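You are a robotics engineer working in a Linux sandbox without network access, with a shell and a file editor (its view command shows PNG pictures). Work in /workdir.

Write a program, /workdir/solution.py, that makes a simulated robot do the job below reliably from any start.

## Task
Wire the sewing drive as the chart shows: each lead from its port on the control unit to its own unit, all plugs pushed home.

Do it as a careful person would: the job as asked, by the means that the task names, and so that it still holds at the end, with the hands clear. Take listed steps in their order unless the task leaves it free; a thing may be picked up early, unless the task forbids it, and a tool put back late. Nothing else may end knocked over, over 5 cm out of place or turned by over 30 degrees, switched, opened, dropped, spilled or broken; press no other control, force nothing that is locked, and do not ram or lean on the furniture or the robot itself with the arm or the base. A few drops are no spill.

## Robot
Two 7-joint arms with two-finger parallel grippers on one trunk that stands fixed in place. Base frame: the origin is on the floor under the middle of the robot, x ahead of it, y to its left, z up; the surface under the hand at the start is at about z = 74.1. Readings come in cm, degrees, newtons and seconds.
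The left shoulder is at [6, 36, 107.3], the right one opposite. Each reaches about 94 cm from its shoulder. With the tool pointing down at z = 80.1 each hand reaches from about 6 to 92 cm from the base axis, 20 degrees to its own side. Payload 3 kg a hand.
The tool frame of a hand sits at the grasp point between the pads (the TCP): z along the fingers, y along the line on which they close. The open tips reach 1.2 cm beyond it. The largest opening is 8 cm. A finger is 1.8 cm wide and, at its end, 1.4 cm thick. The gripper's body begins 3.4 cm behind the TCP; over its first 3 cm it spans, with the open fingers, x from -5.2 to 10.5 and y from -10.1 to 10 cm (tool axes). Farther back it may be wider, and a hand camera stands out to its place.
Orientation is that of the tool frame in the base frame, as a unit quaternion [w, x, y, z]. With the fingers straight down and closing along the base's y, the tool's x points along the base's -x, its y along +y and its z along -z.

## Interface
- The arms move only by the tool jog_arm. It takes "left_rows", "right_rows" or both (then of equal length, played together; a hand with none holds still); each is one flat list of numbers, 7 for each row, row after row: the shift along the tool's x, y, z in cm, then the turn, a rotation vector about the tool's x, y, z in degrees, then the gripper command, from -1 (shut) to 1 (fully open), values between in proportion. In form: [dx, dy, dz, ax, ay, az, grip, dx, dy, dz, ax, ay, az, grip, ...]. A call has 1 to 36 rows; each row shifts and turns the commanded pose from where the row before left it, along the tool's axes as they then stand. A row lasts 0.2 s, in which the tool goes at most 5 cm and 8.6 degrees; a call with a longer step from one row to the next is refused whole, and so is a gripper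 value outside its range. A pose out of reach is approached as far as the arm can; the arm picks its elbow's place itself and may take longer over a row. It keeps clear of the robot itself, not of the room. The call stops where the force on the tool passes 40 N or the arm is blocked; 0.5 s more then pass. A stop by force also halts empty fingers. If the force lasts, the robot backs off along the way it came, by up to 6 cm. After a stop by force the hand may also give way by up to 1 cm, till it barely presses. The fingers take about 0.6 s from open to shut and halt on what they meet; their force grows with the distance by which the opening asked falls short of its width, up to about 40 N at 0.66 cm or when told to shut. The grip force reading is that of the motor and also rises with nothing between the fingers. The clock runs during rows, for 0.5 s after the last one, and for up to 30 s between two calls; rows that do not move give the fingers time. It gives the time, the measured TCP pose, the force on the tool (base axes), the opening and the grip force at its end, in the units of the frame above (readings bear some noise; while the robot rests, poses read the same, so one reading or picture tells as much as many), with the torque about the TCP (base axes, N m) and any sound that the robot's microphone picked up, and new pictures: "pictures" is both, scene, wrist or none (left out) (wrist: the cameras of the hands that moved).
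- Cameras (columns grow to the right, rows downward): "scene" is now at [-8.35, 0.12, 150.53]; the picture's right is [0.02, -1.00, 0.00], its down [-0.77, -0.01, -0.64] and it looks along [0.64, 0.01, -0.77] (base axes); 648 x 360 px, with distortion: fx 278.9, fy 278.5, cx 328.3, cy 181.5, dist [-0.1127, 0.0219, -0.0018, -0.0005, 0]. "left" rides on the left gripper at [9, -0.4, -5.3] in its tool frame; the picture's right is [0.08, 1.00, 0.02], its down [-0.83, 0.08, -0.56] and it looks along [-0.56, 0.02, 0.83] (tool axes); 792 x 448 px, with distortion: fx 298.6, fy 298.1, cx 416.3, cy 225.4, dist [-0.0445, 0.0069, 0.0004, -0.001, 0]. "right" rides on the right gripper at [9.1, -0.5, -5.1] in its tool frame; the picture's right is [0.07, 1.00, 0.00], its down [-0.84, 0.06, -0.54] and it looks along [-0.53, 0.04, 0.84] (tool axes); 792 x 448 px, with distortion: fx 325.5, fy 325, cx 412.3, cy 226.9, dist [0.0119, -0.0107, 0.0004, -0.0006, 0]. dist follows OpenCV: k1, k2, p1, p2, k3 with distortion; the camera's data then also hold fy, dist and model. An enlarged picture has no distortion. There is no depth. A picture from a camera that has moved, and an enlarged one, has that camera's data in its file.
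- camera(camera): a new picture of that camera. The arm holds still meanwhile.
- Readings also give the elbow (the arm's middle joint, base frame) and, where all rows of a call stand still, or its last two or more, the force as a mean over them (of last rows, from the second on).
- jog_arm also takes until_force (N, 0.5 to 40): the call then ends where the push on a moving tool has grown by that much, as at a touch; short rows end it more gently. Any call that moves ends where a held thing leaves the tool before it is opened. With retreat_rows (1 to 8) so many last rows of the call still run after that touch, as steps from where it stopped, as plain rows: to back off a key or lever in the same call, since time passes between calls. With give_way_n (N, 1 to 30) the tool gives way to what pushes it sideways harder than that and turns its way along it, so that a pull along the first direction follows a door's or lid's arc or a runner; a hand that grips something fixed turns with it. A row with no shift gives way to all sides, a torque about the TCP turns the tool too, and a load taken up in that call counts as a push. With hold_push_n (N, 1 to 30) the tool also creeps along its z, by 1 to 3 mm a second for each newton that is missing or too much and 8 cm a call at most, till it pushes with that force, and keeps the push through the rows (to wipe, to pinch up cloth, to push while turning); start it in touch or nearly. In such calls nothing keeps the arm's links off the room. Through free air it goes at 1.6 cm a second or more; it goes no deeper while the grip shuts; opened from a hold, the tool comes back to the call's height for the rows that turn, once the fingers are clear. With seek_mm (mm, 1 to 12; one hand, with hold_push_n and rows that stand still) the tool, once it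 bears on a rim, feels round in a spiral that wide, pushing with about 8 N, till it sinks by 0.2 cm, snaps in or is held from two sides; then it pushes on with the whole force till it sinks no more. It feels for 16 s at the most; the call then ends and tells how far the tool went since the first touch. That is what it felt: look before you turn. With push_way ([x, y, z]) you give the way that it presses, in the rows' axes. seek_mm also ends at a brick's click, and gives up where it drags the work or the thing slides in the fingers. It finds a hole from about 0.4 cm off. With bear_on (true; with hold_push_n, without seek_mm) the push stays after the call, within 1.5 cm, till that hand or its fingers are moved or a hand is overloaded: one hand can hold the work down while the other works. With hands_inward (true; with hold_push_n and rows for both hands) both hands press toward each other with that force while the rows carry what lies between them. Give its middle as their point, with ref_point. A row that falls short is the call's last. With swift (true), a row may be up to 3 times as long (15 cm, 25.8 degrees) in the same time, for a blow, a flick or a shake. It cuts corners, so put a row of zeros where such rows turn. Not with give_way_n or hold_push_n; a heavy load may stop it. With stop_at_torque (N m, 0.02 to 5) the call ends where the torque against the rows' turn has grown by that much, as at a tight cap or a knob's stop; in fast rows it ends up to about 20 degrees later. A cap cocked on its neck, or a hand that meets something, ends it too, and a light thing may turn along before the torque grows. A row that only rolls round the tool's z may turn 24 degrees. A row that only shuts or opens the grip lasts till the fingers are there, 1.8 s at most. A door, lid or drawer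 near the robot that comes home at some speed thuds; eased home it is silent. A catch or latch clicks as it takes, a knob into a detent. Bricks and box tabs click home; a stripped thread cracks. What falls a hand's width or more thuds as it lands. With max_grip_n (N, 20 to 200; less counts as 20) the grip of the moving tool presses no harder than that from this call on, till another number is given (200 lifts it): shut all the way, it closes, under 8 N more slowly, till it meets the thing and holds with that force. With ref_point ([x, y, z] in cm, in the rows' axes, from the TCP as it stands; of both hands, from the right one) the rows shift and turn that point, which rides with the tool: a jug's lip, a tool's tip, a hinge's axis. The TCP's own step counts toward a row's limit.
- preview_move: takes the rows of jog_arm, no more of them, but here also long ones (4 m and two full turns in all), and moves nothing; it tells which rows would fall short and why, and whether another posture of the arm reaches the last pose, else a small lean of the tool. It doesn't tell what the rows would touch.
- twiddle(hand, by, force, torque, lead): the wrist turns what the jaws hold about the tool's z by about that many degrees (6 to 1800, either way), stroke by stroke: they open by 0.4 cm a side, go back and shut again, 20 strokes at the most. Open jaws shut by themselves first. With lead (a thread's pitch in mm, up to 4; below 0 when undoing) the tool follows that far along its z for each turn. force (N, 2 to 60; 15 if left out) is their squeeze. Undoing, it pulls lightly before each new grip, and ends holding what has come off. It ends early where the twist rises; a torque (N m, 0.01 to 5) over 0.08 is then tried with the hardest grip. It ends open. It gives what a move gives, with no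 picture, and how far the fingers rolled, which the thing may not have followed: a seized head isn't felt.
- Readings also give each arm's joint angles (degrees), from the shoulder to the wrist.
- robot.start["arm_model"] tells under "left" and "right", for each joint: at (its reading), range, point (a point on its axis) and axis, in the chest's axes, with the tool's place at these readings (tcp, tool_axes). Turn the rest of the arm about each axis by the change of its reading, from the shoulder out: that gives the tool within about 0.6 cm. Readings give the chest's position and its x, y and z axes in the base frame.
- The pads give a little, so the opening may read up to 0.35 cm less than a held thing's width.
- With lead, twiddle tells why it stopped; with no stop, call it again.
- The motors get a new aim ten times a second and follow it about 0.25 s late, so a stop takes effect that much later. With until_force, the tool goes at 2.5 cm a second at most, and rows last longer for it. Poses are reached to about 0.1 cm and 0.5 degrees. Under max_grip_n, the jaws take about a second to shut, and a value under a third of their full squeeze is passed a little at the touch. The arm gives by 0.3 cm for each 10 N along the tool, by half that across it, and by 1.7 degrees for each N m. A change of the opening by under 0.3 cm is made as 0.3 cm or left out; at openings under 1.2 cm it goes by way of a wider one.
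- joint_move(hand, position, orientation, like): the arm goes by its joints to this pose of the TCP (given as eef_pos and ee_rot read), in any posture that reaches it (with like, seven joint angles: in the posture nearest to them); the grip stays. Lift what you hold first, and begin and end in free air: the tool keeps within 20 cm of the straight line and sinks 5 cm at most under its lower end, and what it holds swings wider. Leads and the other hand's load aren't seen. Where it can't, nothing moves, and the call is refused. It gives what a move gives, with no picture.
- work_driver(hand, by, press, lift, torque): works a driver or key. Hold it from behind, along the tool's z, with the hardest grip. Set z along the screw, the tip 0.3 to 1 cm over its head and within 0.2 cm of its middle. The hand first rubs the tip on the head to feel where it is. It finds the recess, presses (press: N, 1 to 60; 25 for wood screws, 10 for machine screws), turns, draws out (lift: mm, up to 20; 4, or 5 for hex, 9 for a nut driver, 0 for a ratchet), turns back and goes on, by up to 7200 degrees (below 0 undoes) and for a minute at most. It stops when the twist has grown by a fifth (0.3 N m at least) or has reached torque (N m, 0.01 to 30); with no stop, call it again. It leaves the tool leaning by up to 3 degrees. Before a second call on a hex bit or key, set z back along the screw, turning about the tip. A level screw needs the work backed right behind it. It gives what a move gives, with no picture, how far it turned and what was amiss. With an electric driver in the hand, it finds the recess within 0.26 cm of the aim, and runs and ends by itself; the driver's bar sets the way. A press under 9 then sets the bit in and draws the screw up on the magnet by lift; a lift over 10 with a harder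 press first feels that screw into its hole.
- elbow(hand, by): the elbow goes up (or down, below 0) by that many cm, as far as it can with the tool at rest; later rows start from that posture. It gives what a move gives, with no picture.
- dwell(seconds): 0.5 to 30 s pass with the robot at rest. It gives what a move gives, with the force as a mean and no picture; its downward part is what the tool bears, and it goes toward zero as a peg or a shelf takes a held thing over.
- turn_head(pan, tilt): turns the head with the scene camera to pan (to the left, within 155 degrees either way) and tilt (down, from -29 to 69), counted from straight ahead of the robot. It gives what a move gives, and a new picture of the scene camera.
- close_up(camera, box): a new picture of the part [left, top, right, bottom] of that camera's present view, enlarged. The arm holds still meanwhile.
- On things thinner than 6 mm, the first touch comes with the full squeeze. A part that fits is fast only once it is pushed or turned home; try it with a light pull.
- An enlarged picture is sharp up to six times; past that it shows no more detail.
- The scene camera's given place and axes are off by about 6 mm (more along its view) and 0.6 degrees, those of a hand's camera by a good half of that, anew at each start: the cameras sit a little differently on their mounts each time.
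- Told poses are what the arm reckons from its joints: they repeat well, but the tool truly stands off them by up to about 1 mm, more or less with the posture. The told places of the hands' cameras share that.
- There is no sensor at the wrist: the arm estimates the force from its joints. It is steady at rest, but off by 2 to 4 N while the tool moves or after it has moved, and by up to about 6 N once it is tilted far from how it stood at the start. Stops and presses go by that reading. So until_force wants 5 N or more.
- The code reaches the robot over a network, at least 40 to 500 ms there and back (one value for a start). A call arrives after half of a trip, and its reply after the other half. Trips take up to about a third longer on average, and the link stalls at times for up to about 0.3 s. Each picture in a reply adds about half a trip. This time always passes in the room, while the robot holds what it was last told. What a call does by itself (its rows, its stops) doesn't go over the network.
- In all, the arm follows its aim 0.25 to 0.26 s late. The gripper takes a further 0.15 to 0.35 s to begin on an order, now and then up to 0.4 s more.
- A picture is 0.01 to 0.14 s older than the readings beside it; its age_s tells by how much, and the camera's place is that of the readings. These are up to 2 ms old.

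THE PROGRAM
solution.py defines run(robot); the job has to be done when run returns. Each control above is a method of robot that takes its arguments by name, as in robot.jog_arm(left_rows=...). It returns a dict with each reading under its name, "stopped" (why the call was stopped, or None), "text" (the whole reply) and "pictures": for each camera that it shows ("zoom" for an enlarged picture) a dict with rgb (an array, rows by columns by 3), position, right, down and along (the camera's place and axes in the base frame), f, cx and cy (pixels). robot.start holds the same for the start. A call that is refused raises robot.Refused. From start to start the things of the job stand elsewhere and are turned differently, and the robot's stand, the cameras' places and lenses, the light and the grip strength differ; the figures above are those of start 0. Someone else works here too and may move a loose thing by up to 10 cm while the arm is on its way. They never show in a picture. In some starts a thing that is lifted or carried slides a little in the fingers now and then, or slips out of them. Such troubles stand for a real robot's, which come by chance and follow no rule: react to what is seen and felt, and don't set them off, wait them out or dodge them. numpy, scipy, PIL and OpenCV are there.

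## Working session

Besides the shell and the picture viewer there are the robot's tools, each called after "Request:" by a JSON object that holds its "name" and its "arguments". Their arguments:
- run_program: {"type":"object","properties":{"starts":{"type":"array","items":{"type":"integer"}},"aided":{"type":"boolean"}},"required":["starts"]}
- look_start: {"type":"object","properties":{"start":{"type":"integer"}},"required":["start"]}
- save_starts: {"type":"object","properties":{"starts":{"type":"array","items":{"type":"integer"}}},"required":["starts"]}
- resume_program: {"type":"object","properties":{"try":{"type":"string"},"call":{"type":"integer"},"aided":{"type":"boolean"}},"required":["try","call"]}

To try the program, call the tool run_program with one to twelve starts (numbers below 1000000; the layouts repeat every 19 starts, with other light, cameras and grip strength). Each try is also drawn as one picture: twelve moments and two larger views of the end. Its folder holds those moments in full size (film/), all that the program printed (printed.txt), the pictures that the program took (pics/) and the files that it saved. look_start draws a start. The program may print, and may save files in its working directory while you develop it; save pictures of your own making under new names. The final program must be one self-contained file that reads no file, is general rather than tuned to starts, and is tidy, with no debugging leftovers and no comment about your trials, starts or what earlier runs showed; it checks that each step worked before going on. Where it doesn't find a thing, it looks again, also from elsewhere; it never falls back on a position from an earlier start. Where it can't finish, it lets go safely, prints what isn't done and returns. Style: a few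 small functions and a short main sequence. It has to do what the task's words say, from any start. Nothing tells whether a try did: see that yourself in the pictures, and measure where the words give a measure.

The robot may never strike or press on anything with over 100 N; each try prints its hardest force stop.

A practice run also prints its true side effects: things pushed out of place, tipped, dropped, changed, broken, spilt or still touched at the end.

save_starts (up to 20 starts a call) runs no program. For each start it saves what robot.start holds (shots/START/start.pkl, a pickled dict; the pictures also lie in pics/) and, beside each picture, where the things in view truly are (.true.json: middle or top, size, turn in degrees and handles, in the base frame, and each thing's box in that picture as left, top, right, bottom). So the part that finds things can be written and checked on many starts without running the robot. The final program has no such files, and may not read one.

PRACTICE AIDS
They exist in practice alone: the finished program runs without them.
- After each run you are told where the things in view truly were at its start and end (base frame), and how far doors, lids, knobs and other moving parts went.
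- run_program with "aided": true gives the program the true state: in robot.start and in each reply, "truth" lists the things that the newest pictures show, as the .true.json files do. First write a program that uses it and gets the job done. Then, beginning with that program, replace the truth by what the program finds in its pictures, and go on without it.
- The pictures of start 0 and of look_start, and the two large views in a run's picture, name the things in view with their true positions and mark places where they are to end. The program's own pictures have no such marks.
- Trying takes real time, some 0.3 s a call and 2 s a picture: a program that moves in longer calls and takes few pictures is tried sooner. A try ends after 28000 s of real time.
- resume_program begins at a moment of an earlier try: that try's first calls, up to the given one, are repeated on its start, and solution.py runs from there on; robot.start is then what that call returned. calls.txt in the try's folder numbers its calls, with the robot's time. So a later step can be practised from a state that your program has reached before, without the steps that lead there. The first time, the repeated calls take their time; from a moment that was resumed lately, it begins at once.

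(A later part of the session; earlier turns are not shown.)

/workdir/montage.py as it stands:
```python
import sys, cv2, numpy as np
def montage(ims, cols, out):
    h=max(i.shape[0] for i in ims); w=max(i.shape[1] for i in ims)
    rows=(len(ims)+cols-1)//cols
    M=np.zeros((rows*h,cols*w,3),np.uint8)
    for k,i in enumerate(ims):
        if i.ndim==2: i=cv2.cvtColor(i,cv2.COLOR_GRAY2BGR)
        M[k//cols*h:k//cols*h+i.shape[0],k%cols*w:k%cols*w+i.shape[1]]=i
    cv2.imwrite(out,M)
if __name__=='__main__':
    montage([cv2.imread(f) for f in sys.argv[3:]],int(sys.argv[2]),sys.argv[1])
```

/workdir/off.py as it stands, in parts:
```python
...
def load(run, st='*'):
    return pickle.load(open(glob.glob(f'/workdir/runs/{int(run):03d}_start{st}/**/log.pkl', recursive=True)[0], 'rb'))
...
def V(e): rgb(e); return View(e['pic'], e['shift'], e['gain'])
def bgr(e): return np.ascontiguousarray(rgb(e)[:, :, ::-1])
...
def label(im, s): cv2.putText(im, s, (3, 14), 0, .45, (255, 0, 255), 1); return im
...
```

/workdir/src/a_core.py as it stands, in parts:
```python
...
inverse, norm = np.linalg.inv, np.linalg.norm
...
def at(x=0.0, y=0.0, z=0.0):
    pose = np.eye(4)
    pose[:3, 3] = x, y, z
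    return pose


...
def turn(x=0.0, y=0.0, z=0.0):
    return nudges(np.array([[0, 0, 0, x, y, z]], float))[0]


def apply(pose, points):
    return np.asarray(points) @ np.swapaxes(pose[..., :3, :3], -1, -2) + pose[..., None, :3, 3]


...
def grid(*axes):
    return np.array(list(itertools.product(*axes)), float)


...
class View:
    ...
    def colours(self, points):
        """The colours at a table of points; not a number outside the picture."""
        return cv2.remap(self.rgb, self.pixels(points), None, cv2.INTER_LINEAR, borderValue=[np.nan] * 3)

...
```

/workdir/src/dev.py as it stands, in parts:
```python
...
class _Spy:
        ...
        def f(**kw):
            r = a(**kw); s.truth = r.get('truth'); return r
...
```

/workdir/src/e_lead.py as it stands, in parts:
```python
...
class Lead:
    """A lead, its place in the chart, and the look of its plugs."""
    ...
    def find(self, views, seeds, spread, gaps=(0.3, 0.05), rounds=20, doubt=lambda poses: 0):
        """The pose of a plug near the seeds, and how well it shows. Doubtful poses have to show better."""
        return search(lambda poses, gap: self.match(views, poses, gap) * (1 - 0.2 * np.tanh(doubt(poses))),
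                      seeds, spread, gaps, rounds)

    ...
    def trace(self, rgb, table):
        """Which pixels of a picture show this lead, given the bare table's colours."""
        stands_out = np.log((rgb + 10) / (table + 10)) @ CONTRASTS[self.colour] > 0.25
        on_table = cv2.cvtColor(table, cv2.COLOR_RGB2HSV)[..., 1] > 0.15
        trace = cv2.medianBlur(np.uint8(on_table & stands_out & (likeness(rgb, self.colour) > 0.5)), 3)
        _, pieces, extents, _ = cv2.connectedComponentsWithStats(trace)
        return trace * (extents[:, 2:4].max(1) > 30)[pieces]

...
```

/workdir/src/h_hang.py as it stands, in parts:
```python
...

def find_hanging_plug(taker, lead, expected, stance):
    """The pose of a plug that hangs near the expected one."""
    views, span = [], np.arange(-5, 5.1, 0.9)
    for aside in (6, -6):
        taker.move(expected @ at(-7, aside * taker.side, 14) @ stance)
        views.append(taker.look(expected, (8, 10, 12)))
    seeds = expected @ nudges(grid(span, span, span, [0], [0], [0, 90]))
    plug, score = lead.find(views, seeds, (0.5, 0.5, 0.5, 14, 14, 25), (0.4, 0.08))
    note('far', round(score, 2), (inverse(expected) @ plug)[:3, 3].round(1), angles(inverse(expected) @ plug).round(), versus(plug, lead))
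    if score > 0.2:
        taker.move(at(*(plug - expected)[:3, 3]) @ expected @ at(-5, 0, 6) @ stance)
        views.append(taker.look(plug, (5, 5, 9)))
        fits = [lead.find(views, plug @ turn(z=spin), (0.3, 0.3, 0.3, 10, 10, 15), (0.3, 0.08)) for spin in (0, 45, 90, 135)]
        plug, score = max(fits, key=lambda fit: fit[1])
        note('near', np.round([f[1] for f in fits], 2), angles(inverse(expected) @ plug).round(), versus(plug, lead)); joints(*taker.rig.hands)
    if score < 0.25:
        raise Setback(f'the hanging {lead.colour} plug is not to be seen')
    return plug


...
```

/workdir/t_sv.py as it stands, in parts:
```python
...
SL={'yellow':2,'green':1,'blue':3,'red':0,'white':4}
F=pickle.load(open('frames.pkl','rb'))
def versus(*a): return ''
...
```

View /workdir/v/a.png

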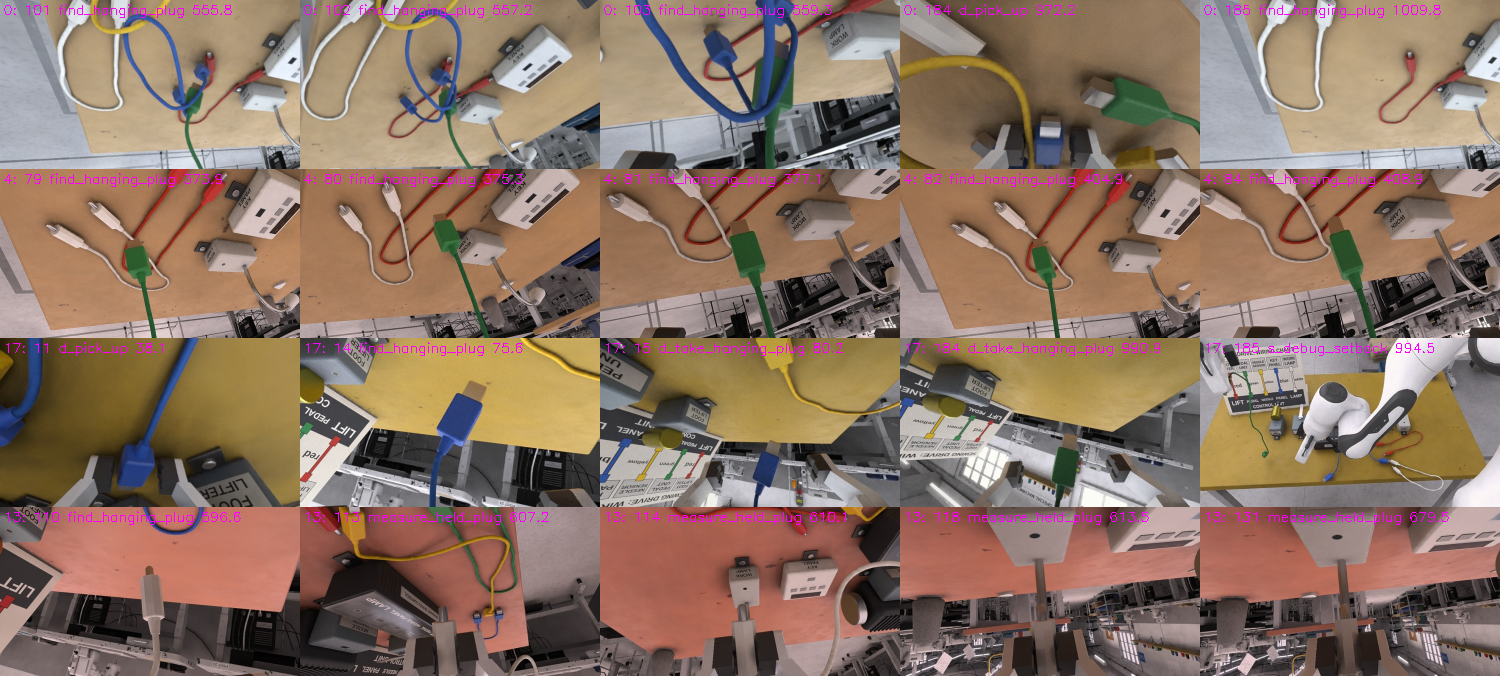

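```bash
cd /workdir && cat > t_grab.py <<'E'
import re,sys,glob,numpy as np,pickle
np.set_printoptions(suppress=True,linewidth=200)
num=lambda s:[float(x) for x in re.findall(r'-?\d+\.?\d*',s)]
G=[];H=[]
for d in sorted(glob.glob(f'runs/{int(sys.argv[1]):03d}_*')):
    st=d.split('start')[1]; near=bef=None; stage=0
    for l in open(d+'/notes.txt'):
        w=l.split()
        if len(w)<2: continue
        if w[1]=='LEAD': col=w[2][0]; n=0
        if w[1]=='picked': pk=float(w[2])
        if w[1]=='near' and 'true' in l: near=num(l)
        if w[1]=='before' and 'true' in l: bef=num(l); n+=1
        if bef and w[1] in('held','SETBACK'):
            a=np.radians(near[5]); R=np.array([[np.cos(a),-np.sin(a)],[np.sin(a),np.cos(a)]]); h=num(l)
            G.append((st,near[0],col,n,pk,(near[5]+90)%180-90,*(R@near[6:8]),*(R@bef[2:4]),bef[4],bef[7],*(h[1:9]+h[10:15] if w[1]=='held' and 'true' in l else [9]*13))); bef=None; stage=0
        if w[1]=='held' and 'true' in l: h=num(l); H.append((col,min(stage,2),h[1],h[3],h[10],h[13]-h[14])); stage+=1
A=np.array([g[4:] for g in G]); print(len(G),'grabs; |x err| pct 50/90',np.percentile(abs(A[:,4]),[50,90]).round(2),'roll',np.percentile(abs(A[:,2]),[50,90]).round(),'pitch',np.percentile(A[:,3],[5,50,95]).round())
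for g in G:
    if abs(g[8])>.4 or abs(g[6])>12 or abs(g[7])>22 or g[12]==9 or abs(g[-1]-g[-2])>6: print(*g[:5],'spin,roll,pitch',np.round(g[5:8]),'err',np.round(g[8:11],2),g[11],'held',g[12:15],'tilt',g[-2:])
for c in 'ygbrw':
    for s in range(3):
        B=np.array([h[2:] for h in H if h[:2]==(c,s)])
        if len(B): print(c,s,len(B),'score',np.percentile(B[:,0],[0,50]).round(2),'err',np.percentile(abs(B[:,2]),[50,90,100]).round(2),'prior err',np.percentile(abs(B[:,1]+B[:,2]),[50,90,100]).round(2),'tilt',np.percentile(abs(B[:,3]),[50,90,100]).round())
E
python3 t_grab.py 25
```

```text
91 grabs; |x err| pct 50/90 [0.08 0.22] roll [ 5. 16.] pitch [-38. -16.  -3.]
0 344.7 y 1 1.78 spin,roll,pitch [ 18.  29. -25.] err [-0.03  0.16 -0.17] -0.0 held (0.46, 1.74, 0.08) tilt (9.0, 11.0)
0 427.2 y 2 1.78 spin,roll,pitch [  0.   1. -25.] err [-0.09 -0.04 -0.11] -2.0 held (0.63, 1.74, 0.0) tilt (18.0, 21.0)
0 830.4 g 1 1.3 spin,roll,pitch [  6.   3. -39.] err [-0.07  0.01 -0.06] -1.0 held (0.43, 1.74, 0.13) tilt (5.0, 10.0)
0 878.6 g 2 1.3 spin,roll,pitch [ 11.  16. -19.] err [-0.21  0.19 -0.09] 3.0 held (0.41, 1.74, 0.07) tilt (19.0, 24.0)
0 1164.3 g 1 1.28 spin,roll,pitch [ -2.  -2. -39.] err [-0.07 -0.05  0.02] -1.0 held (0.5, 1.74, 0.06) tilt (4.0, 10.0)
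0 1214.6 g 2 1.28 spin,roll,pitch [  0.  12. -25.] err [-0.04  0.15 -0.11] 0.0 held (0.33, 1.74, 0.08) tilt (18.0, 23.0)
11 117.5 b 1 0.25 spin,roll,pitch [-17.  -3. -13.] err [-1.4   0.15  0.86] 17.0 held (0.28, 2.03, -0.5) tilt (24.0, 34.0)
11 169.0 b 2 0.25 spin,roll,pitch [ 2. 16. -6.] err [-0.22  0.1  -0.18] 4.0 held (0.51, 1.94, -0.05) tilt (20.0, 23.0)
11 222.8 b 3 0.25 spin,roll,pitch [ 14.   9. -29.] err [ 0.02  0.04 -0.16] -1.0 held (0.45, 1.94, -0.03) tilt (13.0, 17.0)
11 364.9 y 1 1.85 spin,roll,pitch [22.  0. -6.] err [-0.58 -0.67  0.  ] 4.0 held (0.48, 1.94, -0.0) tilt (20.0, 18.0)
11 587.6 y 1 1.87 spin,roll,pitch [-23. -13. -26.] err [ 0.09  0.05 -0.19] -2.0 held (0.38, 1.94, 0.33) tilt (15.0, 13.0)
11 810.3 y 1 1.89 spin,roll,pitch [-26. -13. -27.] err [ 0.11  0.01 -0.11] -1.0 held (0.46, 1.94, -0.11) tilt (14.0, 15.0)
11 1002.8 b 1 0.56 spin,roll,pitch [ -4.  13. -26.] err [-0.02  0.09 -0.  ] 1.0 held (0.44, 1.94, -0.26) tilt (18.0, 22.0)
11 1251.5 g 1 0.5 spin,roll,pitch [  2. -13.  -7.] err [-0.16  0.13 -0.13] -0.0 held (0.57, 1.96, -0.1) tilt (19.0, 22.0)
11 1475.3 g 1 1.51 spin,roll,pitch [ -2.  -4. -31.] err [-0.18  0.06 -0.05] -0.0 held (0.47, 1.94, -0.25) tilt (12.0, 15.0)
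13 288.6 y 1 1.7 spin,roll,pitch [ 15.  26. -26.] err [-0.14  0.14 -0.33] 1.0 held (0.52, 1.78, -0.06) tilt (10.0, 10.0)
13 367.8 y 2 1.7 spin,roll,pitch [  0.   3. -23.] err [-0.03 -0.08 -0.14] 0.0 held (0.64, 1.75, 0.18) tilt (19.0, 21.0)
13 596.6 w 2 1.25 spin,roll,pitch [-32. -17.  -5.] err [ 0.05  0.24 -0.01] -16.0 held (0.31, 1.27, 0.27) tilt (20.0, 27.0)
13 659.8 w 3 1.25 spin,roll,pitch [ 51.  14. -16.] err [-0.    0.11 -0.1 ] 75.0 held (0.4, 1.27, 0.1) tilt (19.0, 19.0)
13 725.6 w 4 1.25 spin,roll,pitch [ 71.  19. -16.] err [-0.18  0.2   0.01] 50.0 held (0.38, 1.27, -0.02) tilt (19.0, 19.0)
13 1193.1 b 1 0.43 spin,roll,pitch [  7.  24. -29.] err [-0.31  0.12 -0.1 ] 0.0 held (0.43, 1.75, -0.28) tilt (10.0, 12.0)
13 1273.9 b 2 0.43 spin,roll,pitch [  3.  -8. -24.] err [-0.1  -0.08 -0.1 ] 2.0 held (0.58, 1.75, -0.23) tilt (19.0, 21.0)
14 289.0 y 1 1.68 spin,roll,pitch [-23.  -4. -37.] err [-0.02  0.13 -0.2 ] 1.0 held (0.57, 1.78, -0.6) tilt (7.0, 12.0)
14 485.4 y 1 1.3 spin,roll,pitch [ 20.  25. -31.] err [-0.14  0.16 -0.17] 1.0 held (0.61, 1.78, -0.1) tilt (5.0, 10.0)
14 538.3 y 2 1.3 spin,roll,pitch [ -3.  12. -16.] err [-0.01  0.01 -0.15] 1.0 held (0.63, 1.78, 0.03) tilt (20.0, 20.0)
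14 956.7 g 1 1.7 spin,roll,pitch [  5. -15. -34.] err [-0.07 -0.12 -0.12] -1.0 held (0.57, 1.79, -0.26) tilt (9.0, 12.0)
14 1036.7 g 2 1.7 spin,roll,pitch [  0.   5. -31.] err [-0.09  0.11 -0.22] -1.0 held (0.61, 1.78, -0.09) tilt (13.0, 14.0)
17 75.6 b 1 1.86 spin,roll,pitch [ 1. 15.  1.] err [ 1.65  0.26 -0.14] 11.0 held (9, 9, 9) tilt (9, 9)
17 115.2 b 2 1.86 spin,roll,pitch [ 5. 16.  1.] err [ 1.66  0.14 -0.11] 5.0 held (9, 9, 9) tilt (9, 9)
17 296.3 b 2 1.86 spin,roll,pitch [ 9. 16. -9.] err [-0.11  0.01 -0.03] 3.0 held (0.53, 1.92, -0.1) tilt (20.0, 22.0)
17 639.1 y 1 0.27 spin,roll,pitch [  5.  -0. -32.] err [-0.06  0.13 -0.11] -1.0 held (0.6, 1.92, -0.11) tilt (12.0, 16.0)
17 689.7 y 2 0.27 spin,roll,pitch [  4. -13. -25.] err [ 0.01 -0.08 -0.07] -1.0 held (0.51, 1.92, 0.02) tilt (19.0, 23.0)
17 986.0 g 2 1.83 spin,roll,pitch [  4.  -0. -13.] err [-0.21  0.06 -0.16] -3.0 held (9, 9, 9) tilt (9, 9)
3 370.0 y 1 1.75 spin,roll,pitch [ 24.  29. -25.] err [-0.03 -0.05 -0.16] -1.0 held (0.54, 1.78, 0.11) tilt (10.0, 10.0)
3 539.6 y 1 1.71 spin,roll,pitch [ 24.  28. -25.] err [ 0.01 -0.02 -0.22] -2.0 held (0.54, 1.75, 0.22) tilt (10.0, 11.0)
3 639.4 y 2 1.71 spin,roll,pitch [  2.   3. -26.] err [ 0.1  -0.18 -0.21] -3.0 held (0.55, 1.75, 0.16) tilt (17.0, 19.0)
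3 1084.5 g 1 1.75 spin,roll,pitch [ 11. -14. -35.] err [ 0.06 -0.16 -0.23] -4.0 held (0.44, 1.78, 0.2) tilt (10.0, 10.0)
3 1177.7 g 2 1.75 spin,roll,pitch [  0.   8. -29.] err [-0.13 -0.03 -0.13] 1.0 held (0.64, 1.75, -0.11) tilt (14.0, 15.0)
3 1350.2 g 1 1.71 spin,roll,pitch [  8. -15. -42.] err [ 0.1  -0.15 -0.17] -2.0 held (0.42, 1.71, 0.11) tilt (3.0, 2.0)
3 1448.5 g 2 1.71 spin,roll,pitch [ -5.   7. -32.] err [-0.14  0.   -0.12] 2.0 held (0.64, 1.75, -0.05) tilt (13.0, 14.0)
4 761.5 b 1 0.45 spin,roll,pitch [-13.  -7. -34.] err [ 0.05 -0.02 -0.05] -1.0 held (0.46, 1.86, -0.19) tilt (8.0, 16.0)
4 811.0 b 2 0.45 spin,roll,pitch [ -1.   3. -27.] err [-0.05  0.04 -0.07] 3.0 held (0.61, 1.85, -0.01) tilt (17.0, 23.0)
9 297.4 y 1 1.25 spin,roll,pitch [  1.  13. -38.] err [ 0.01  0.04 -0.16] 0.0 held (0.48, 1.69, -0.11) tilt (5.0, 9.0)
9 349.4 y 2 1.25 spin,roll,pitch [  5.  15. -17.] err [ 0.18  0.03 -0.16] 1.0 held (0.55, 1.69, 0.05) tilt (20.0, 22.0)
9 482.1 y 1 1.32 spin,roll,pitch [ 16.  25. -37.] err [ 0.03  0.09 -0.02] -1.0 held (0.43, 1.62, 0.24) tilt (1.0, 6.0)
9 535.4 y 2 1.32 spin,roll,pitch [  1.  15. -20.] err [ 0.25  0.05 -0.15] 0.0 held (0.56, 1.65, 0.1) tilt (20.0, 24.0)
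9 884.4 g 1 1.26 spin,roll,pitch [  5.  10. -28.] err [-0.06  0.   -0.04] 2.0 held (0.56, 1.69, 0.05) tilt (14.0, 16.0)
9 936.3 g 2 1.26 spin,roll,pitch [ -5.   4. -38.] err [ 0.12  0.06 -0.15] 0.0 held (0.48, 1.62, -0.06) tilt (6.0, 11.0)
9 1071.3 g 1 1.26 spin,roll,pitch [ 11.  15. -37.] err [-0.02  0.04 -0.07] 0.0 held (0.49, 1.65, 0.33) tilt (3.0, 3.0)
9 1124.8 g 2 1.26 spin,roll,pitch [ -1.   6. -37.] err [ 0.15  0.01 -0.13] -1.0 held (0.52, 1.69, 0.01) tilt (7.0, 9.0)
y 0 37 score [0.38 0.55] err [0.06 0.11 0.27] prior err [0.12 0.27 0.53] tilt [2. 4. 5.]
y 1 18 score [0.44 0.54] err [0.04 0.11 0.16] prior err [0.1  0.2  0.61] tilt [2. 6. 6.]
y 2 54 score [0.38 0.5 ] err [0.05 0.15 0.21] prior err [0.12 0.26 0.57] tilt [2. 6. 6.]
g 0 28 score [0.33 0.52] err [0.06 0.14 0.25] prior err [0.08 0.19 0.36] tilt [2. 5. 6.]
g 1 14 score [0.45 0.52] err [0.06 0.19 0.27] prior err [0.08 0.2  0.31] tilt [2. 6. 6.]
g 2 38 score [0.41 0.55] err [0.04 0.14 0.3 ] prior err [0.06 0.19 0.31] tilt [2. 5. 6.]
b 0 19 score [0.28 0.54] err [0.07 0.16 0.94] prior err [0.15 0.38 1.44] tilt [ 2.  6. 10.]
b 1 9 score [0.52 0.57] err [0.09 0.13 0.15] prior err [0.13 0.34 0.43] tilt [3. 5. 8.]
b 2 25 score [0.38 0.51] err [0.05 0.14 0.17] prior err [0.14 0.37 0.45] tilt [2. 6. 8.]
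w 0 4 score [0.31 0.39] err [0.1  0.22 0.25] prior err [0.12 0.2  0.23] tilt [0. 5. 7.]
w 1 3 score [0.28 0.37] err [0.15 0.2  0.21] prior err [0.12 0.12 0.12] tilt [2. 6. 7.]
w 2 5 score [0.27 0.32] err [0.06 0.6  0.6 ] prior err [0.09 0.18 0.24] tilt [1. 2. 2.]
```

```bash
cd /workdir && python3 - <<'E'
from off import *
ims=[]
for st,t0,t1 in ((0,100,240),(9,100,240),(17,250,330)):
    L=load(25,st)
    es=[e for e in L if e['tag'] in('s_set_down','s_run') and t0<e['time']<t1][-3:]
    ims+=[label(cv2.resize(bgr(e),(500,283),interpolation=cv2.INTER_AREA),f"{st} {e['tag']} {e['time']}") for e in es]
montage(ims,3,'v/a.png')
E
```

```text
(no output)
```

View /workdir/v/a.png

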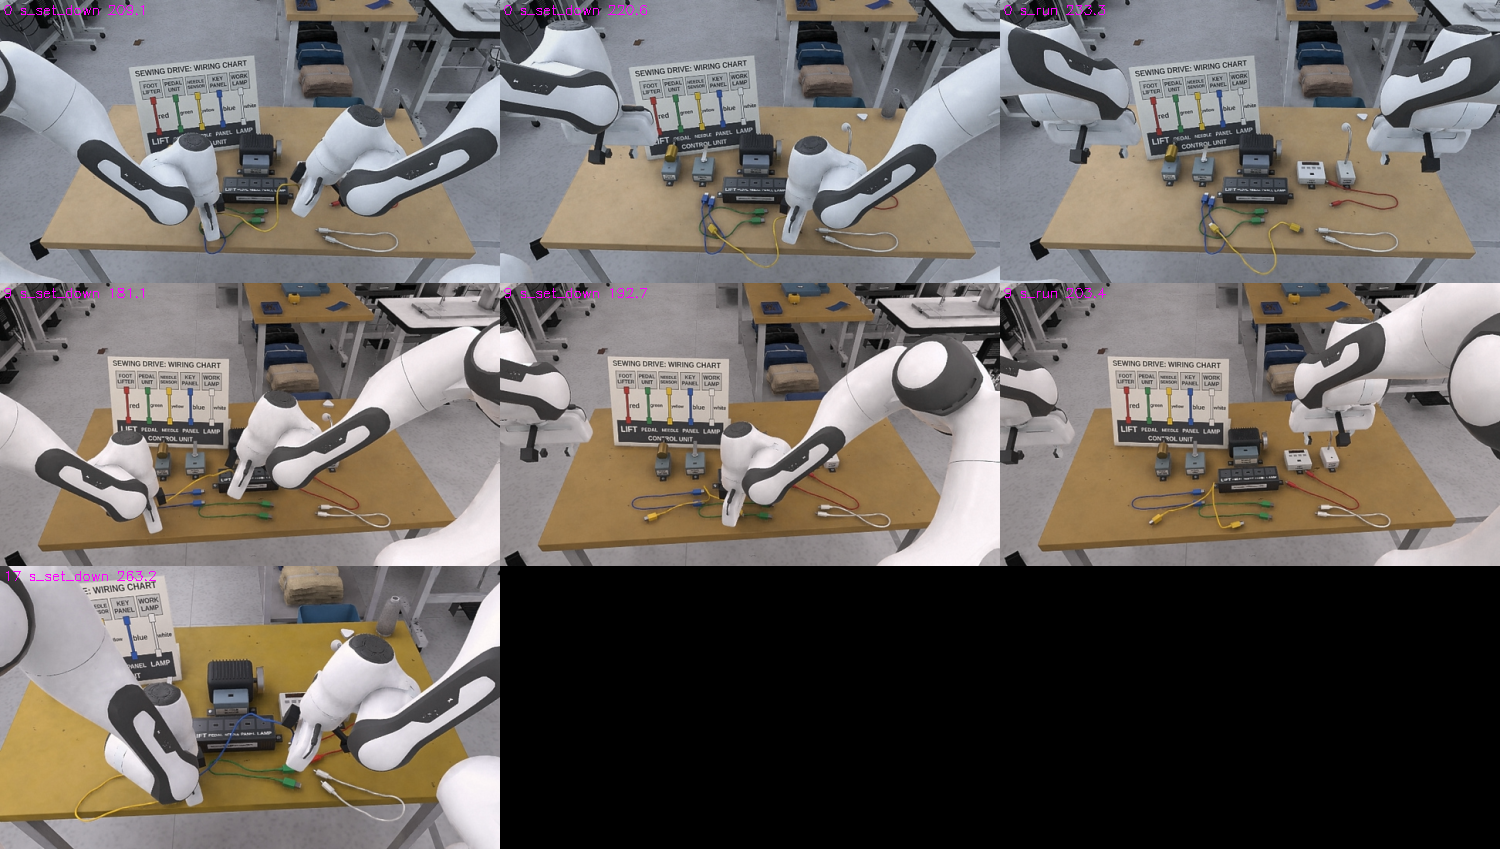

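```bash
cd /workdir && for s in 0 3 4 9 11 13 14 17; do echo -n "$s: "; grep -m6 "survey\|LEAD" runs/025_start$s/notes.txt | sed 's/(\[[^]]*\], //g; s/.*survey//; s/[])[]//g' | tr '\n' ' '; echo; done; awk '$1>263 && $1<335' runs/025_start4/notes.txt | grep "choice\|survey green" | cut -c1-140; cat > t_x.py <<'E'
from off import *
SL={'yellow':2,'green':1,'blue':3,'red':0,'white':4}; F=pickle.load(open('frames.pkl','rb')); ims=[]
COL={'red':(0,0,255),'yellow':(0,255,255),'green':(0,200,0),'blue':(255,0,0),'white':(255,255,255)}
for st,j in ((0,0),(0,2),(4,1)):
    L=[e for e in load(25,st) if e['tag']=='survey'][:4]; B,k=F[st][:2]
    T=apply(B, grid(range(-240, 100), range(-520, 520), [3]) / 10).reshape(340, 1040, 3)
    r=np.nan_to_num(V(L[j]).colours(T)); bare=np.float32(cv2.medianBlur(np.uint8(r.clip(0, 255)), 61)); o=np.zeros(r.shape,np.uint8)
    for c in SL: o[Lead(c,SL[c],k).trace(r,bare)>0]=COL[c]
    ims+=[cv2.resize(bgr(L[j]),(500,283)),cv2.resize(o[::-1,::-1][:,440*(j%2):][:,:600],(500,283))]
montage(ims[0::2]+ims[1::2],3,'v/a.png')
E
python3 t_x.py; cat > t_swing.py <<'E'
from off import *
SL={'red':0,'green':1,'yellow':2,'blue':3,'white':4}
F=pickle.load(open('frames.pkl','rb')); out=[]
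for st in map(int,sys.argv[1:]):
    L=load(25,st); k=F[st][1]
    for i in range(1,len(L)-3):
        if [e['tag']=='find_hanging_plug' for e in L[i:i+3]]!=[1]*3 or not np.allclose(L[i+1]['place'],L[i]['place']) or np.allclose(L[i+2]['place'],L[i]['place']): continue
        c=L[i]['colour']; ld=Lead(c,SL[c],k); vs=[V(e) for e in L[i:i+3]]; P=L[i+2]['place']
        Q,s=max([ld.find(vs, P @ turn(z=spin), (0.3, 0.3, 0.3, 10, 10, 15), (0.3, 0.08),12) for spin in (0, 60, 120)],key=lambda f:f[1])
        try: T=np.array([min([t['centre'] for t in e['truth'] if t['name']==c+' plug'],key=lambda t:norm(t-P[:3,3])) for e in L[i:i+3]])
        except ValueError: continue
        d=[]
        for v in vs:
            S,_=ld.find([v],Q,(.3,.3,.1,0,0,0),(.3,.08),8); r=Q[:3,3]-v.eye; d.append(norm(np.cross((S-Q)[:3,3],r))/norm(r))
        out.append(f"{norm(np.ptp(T,axis=0)):.1f}/{max(d):.2f}/{norm((Q@at(z=-.12))[:3,3]-T.mean(0)):.1f}")
        for e in L[i:i+3]: e['pic'].pop('rgb')
print('moved/residual/error',' '.join(sorted(out)))
E
export OMP_NUM_THREADS=1; python3 t_swing.py 4 11 13 & python3 t_swing.py 17 14; wait
```

```text
0:  yellow 0.46, 0.43  green 0.46, 0.44  blue 0.49, 0.41  red 0.54, 0.52  white 0.71, 0.71   17.1 LEAD yellow 
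3:  yellow 0.59, 0.59  green 0.51, 0.51  blue 0.59, 0.53  red 0.52, 0.51  white 0.74, 0.73   24.1 LEAD yellow 
4:  yellow 0.56, 0.51  green 0.59, 0.57  blue 0.64, 0.62  red 0.59, 0.55  white 0.8, 0.79   17.7 LEAD yellow 
9:  yellow 0.52, 0.48  green 0.55, 0.55  blue 0.67, 0.63  red 0.52, 0.51  white 0.8, 0.78   18.7 LEAD yellow 
11:  yellow 0.55, 0.48  green 0.59, 0.56  blue 0.64, 0.61  red 0.47, 0.45  white 0.76, 0.74   19.7 LEAD blue 
13:  yellow 0.66, 0.55  green 0.63, 0.63  blue 0.62, 0.62  red 0.48, 0.42  white 0.8, 0.79   16.6 LEAD yellow 
14:  yellow 0.56, 0.54  green 0.57, 0.55  blue 0.61, 0.54  red 0.66, 0.46  white 0.73, 0.72   18.8 LEAD yellow 
17:  yellow 0.51, 0.48  green 0.6, 0.58  blue 0.54, 0.53  red 0.55, 0.54  white 0.8, 0.77   16.1 LEAD blue 
 278.1 survey green []
 296.5 survey green []
 315.5 survey green [([42.1, -10.4, 73.8], 0.59), ([40.5, -6.7, 73.8], 0.58)]
 315.5 choice [ 42.07 -10.36  73.81] 0.59 cost 2.53 1.8 2.9 #75 true [-0.01 -0.17 -0.44] tilt 89/90 yaw 0
 315.5 choice [40.45 -6.69 73.81] 0.58 cost 0.5 1.8 3.2 #75 true [-0.05 -0.2  -0.53] tilt 85/90 yaw 2
 332.8 choice [ 41.98 -10.66  73.63] 0.47 cost 2.29 1.8 3.1 #77 true [-0.17 -0.03 -0.16] tilt 90/90 yaw -0
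 332.8 choice [40.34 -7.   73.65] 0.49 cost 0.5 1.8 3.1 #77 true [-0.16 -0.04 -0.24] tilt 89/90 yaw 0
moved/residual/error 0.0/0.01/0.1 0.0/0.02/0.1 0.0/0.03/0.1 0.0/0.03/0.1 0.0/0.03/0.2 0.0/0.03/0.2 0.0/0.04/0.1 0.0/0.04/0.1 0.0/0.04/0.2 0.0/0.04/0.2 0.0/0.04/0.2 0.0/0.05/0.1 0.0/0.05/0.1 0.0/0.05/0.1 0.0/0.06/0.1 0.0/0.06/0.2 0.0/0.06/0.3 0.0/0.06/0.3 0.0/0.07/0.2 0.0/0.07/0.3 0.0/0.07/0.3 0.0/0.08/0.1 0.0/0.08/0.2 0.0/0.08/0.2 0.0/0.08/0.3 0.0/0.09/0.2 0.0/0.10/0.3 0.1/0.05/0.3 0.2/0.06/0.1 0.9/0.37/0.1
moved/residual/error 0.0/0.02/0.0 0.0/0.02/0.3 0.0/0.03/0.1 0.0/0.03/0.1 0.0/0.03/0.2 0.0/0.03/0.3 0.0/0.03/0.4 0.0/0.04/0.1 0.0/0.04/0.1 0.0/0.04/0.1 0.0/0.05/0.3 0.0/0.06/0.1 0.0/0.06/0.1 0.0/0.06/0.2 0.0/0.06/0.4 0.0/0.07/0.1 0.0/0.07/0.1 0.0/0.07/0.3 0.0/0.08/0.2 0.0/0.08/0.3 0.0/0.08/0.3 0.0/0.08/0.7 0.0/0.09/0.1 0.0/0.09/0.3 0.0/0.10/0.1 0.0/0.10/0.2 0.0/0.10/0.2 0.0/0.13/0.5 0.0/0.15/0.6 0.0/0.16/0.2 0.0/0.16/0.3 0.0/0.21/0.3 0.0/0.22/0.5 0.0/0.31/0.6 0.0/0.33/0.4 0.0/0.35/0.6 0.0/0.37/0.6 0.1/0.12/0.2 0.1/0.16/0.3 0.1/0.17/0.1 0.1/0.22/0.7 0.7/0.25/1.0 0.9/0.74/1.3 1.0/0.56/0.3 1.2/0.21/1.2 1.2/0.24/0.7
```

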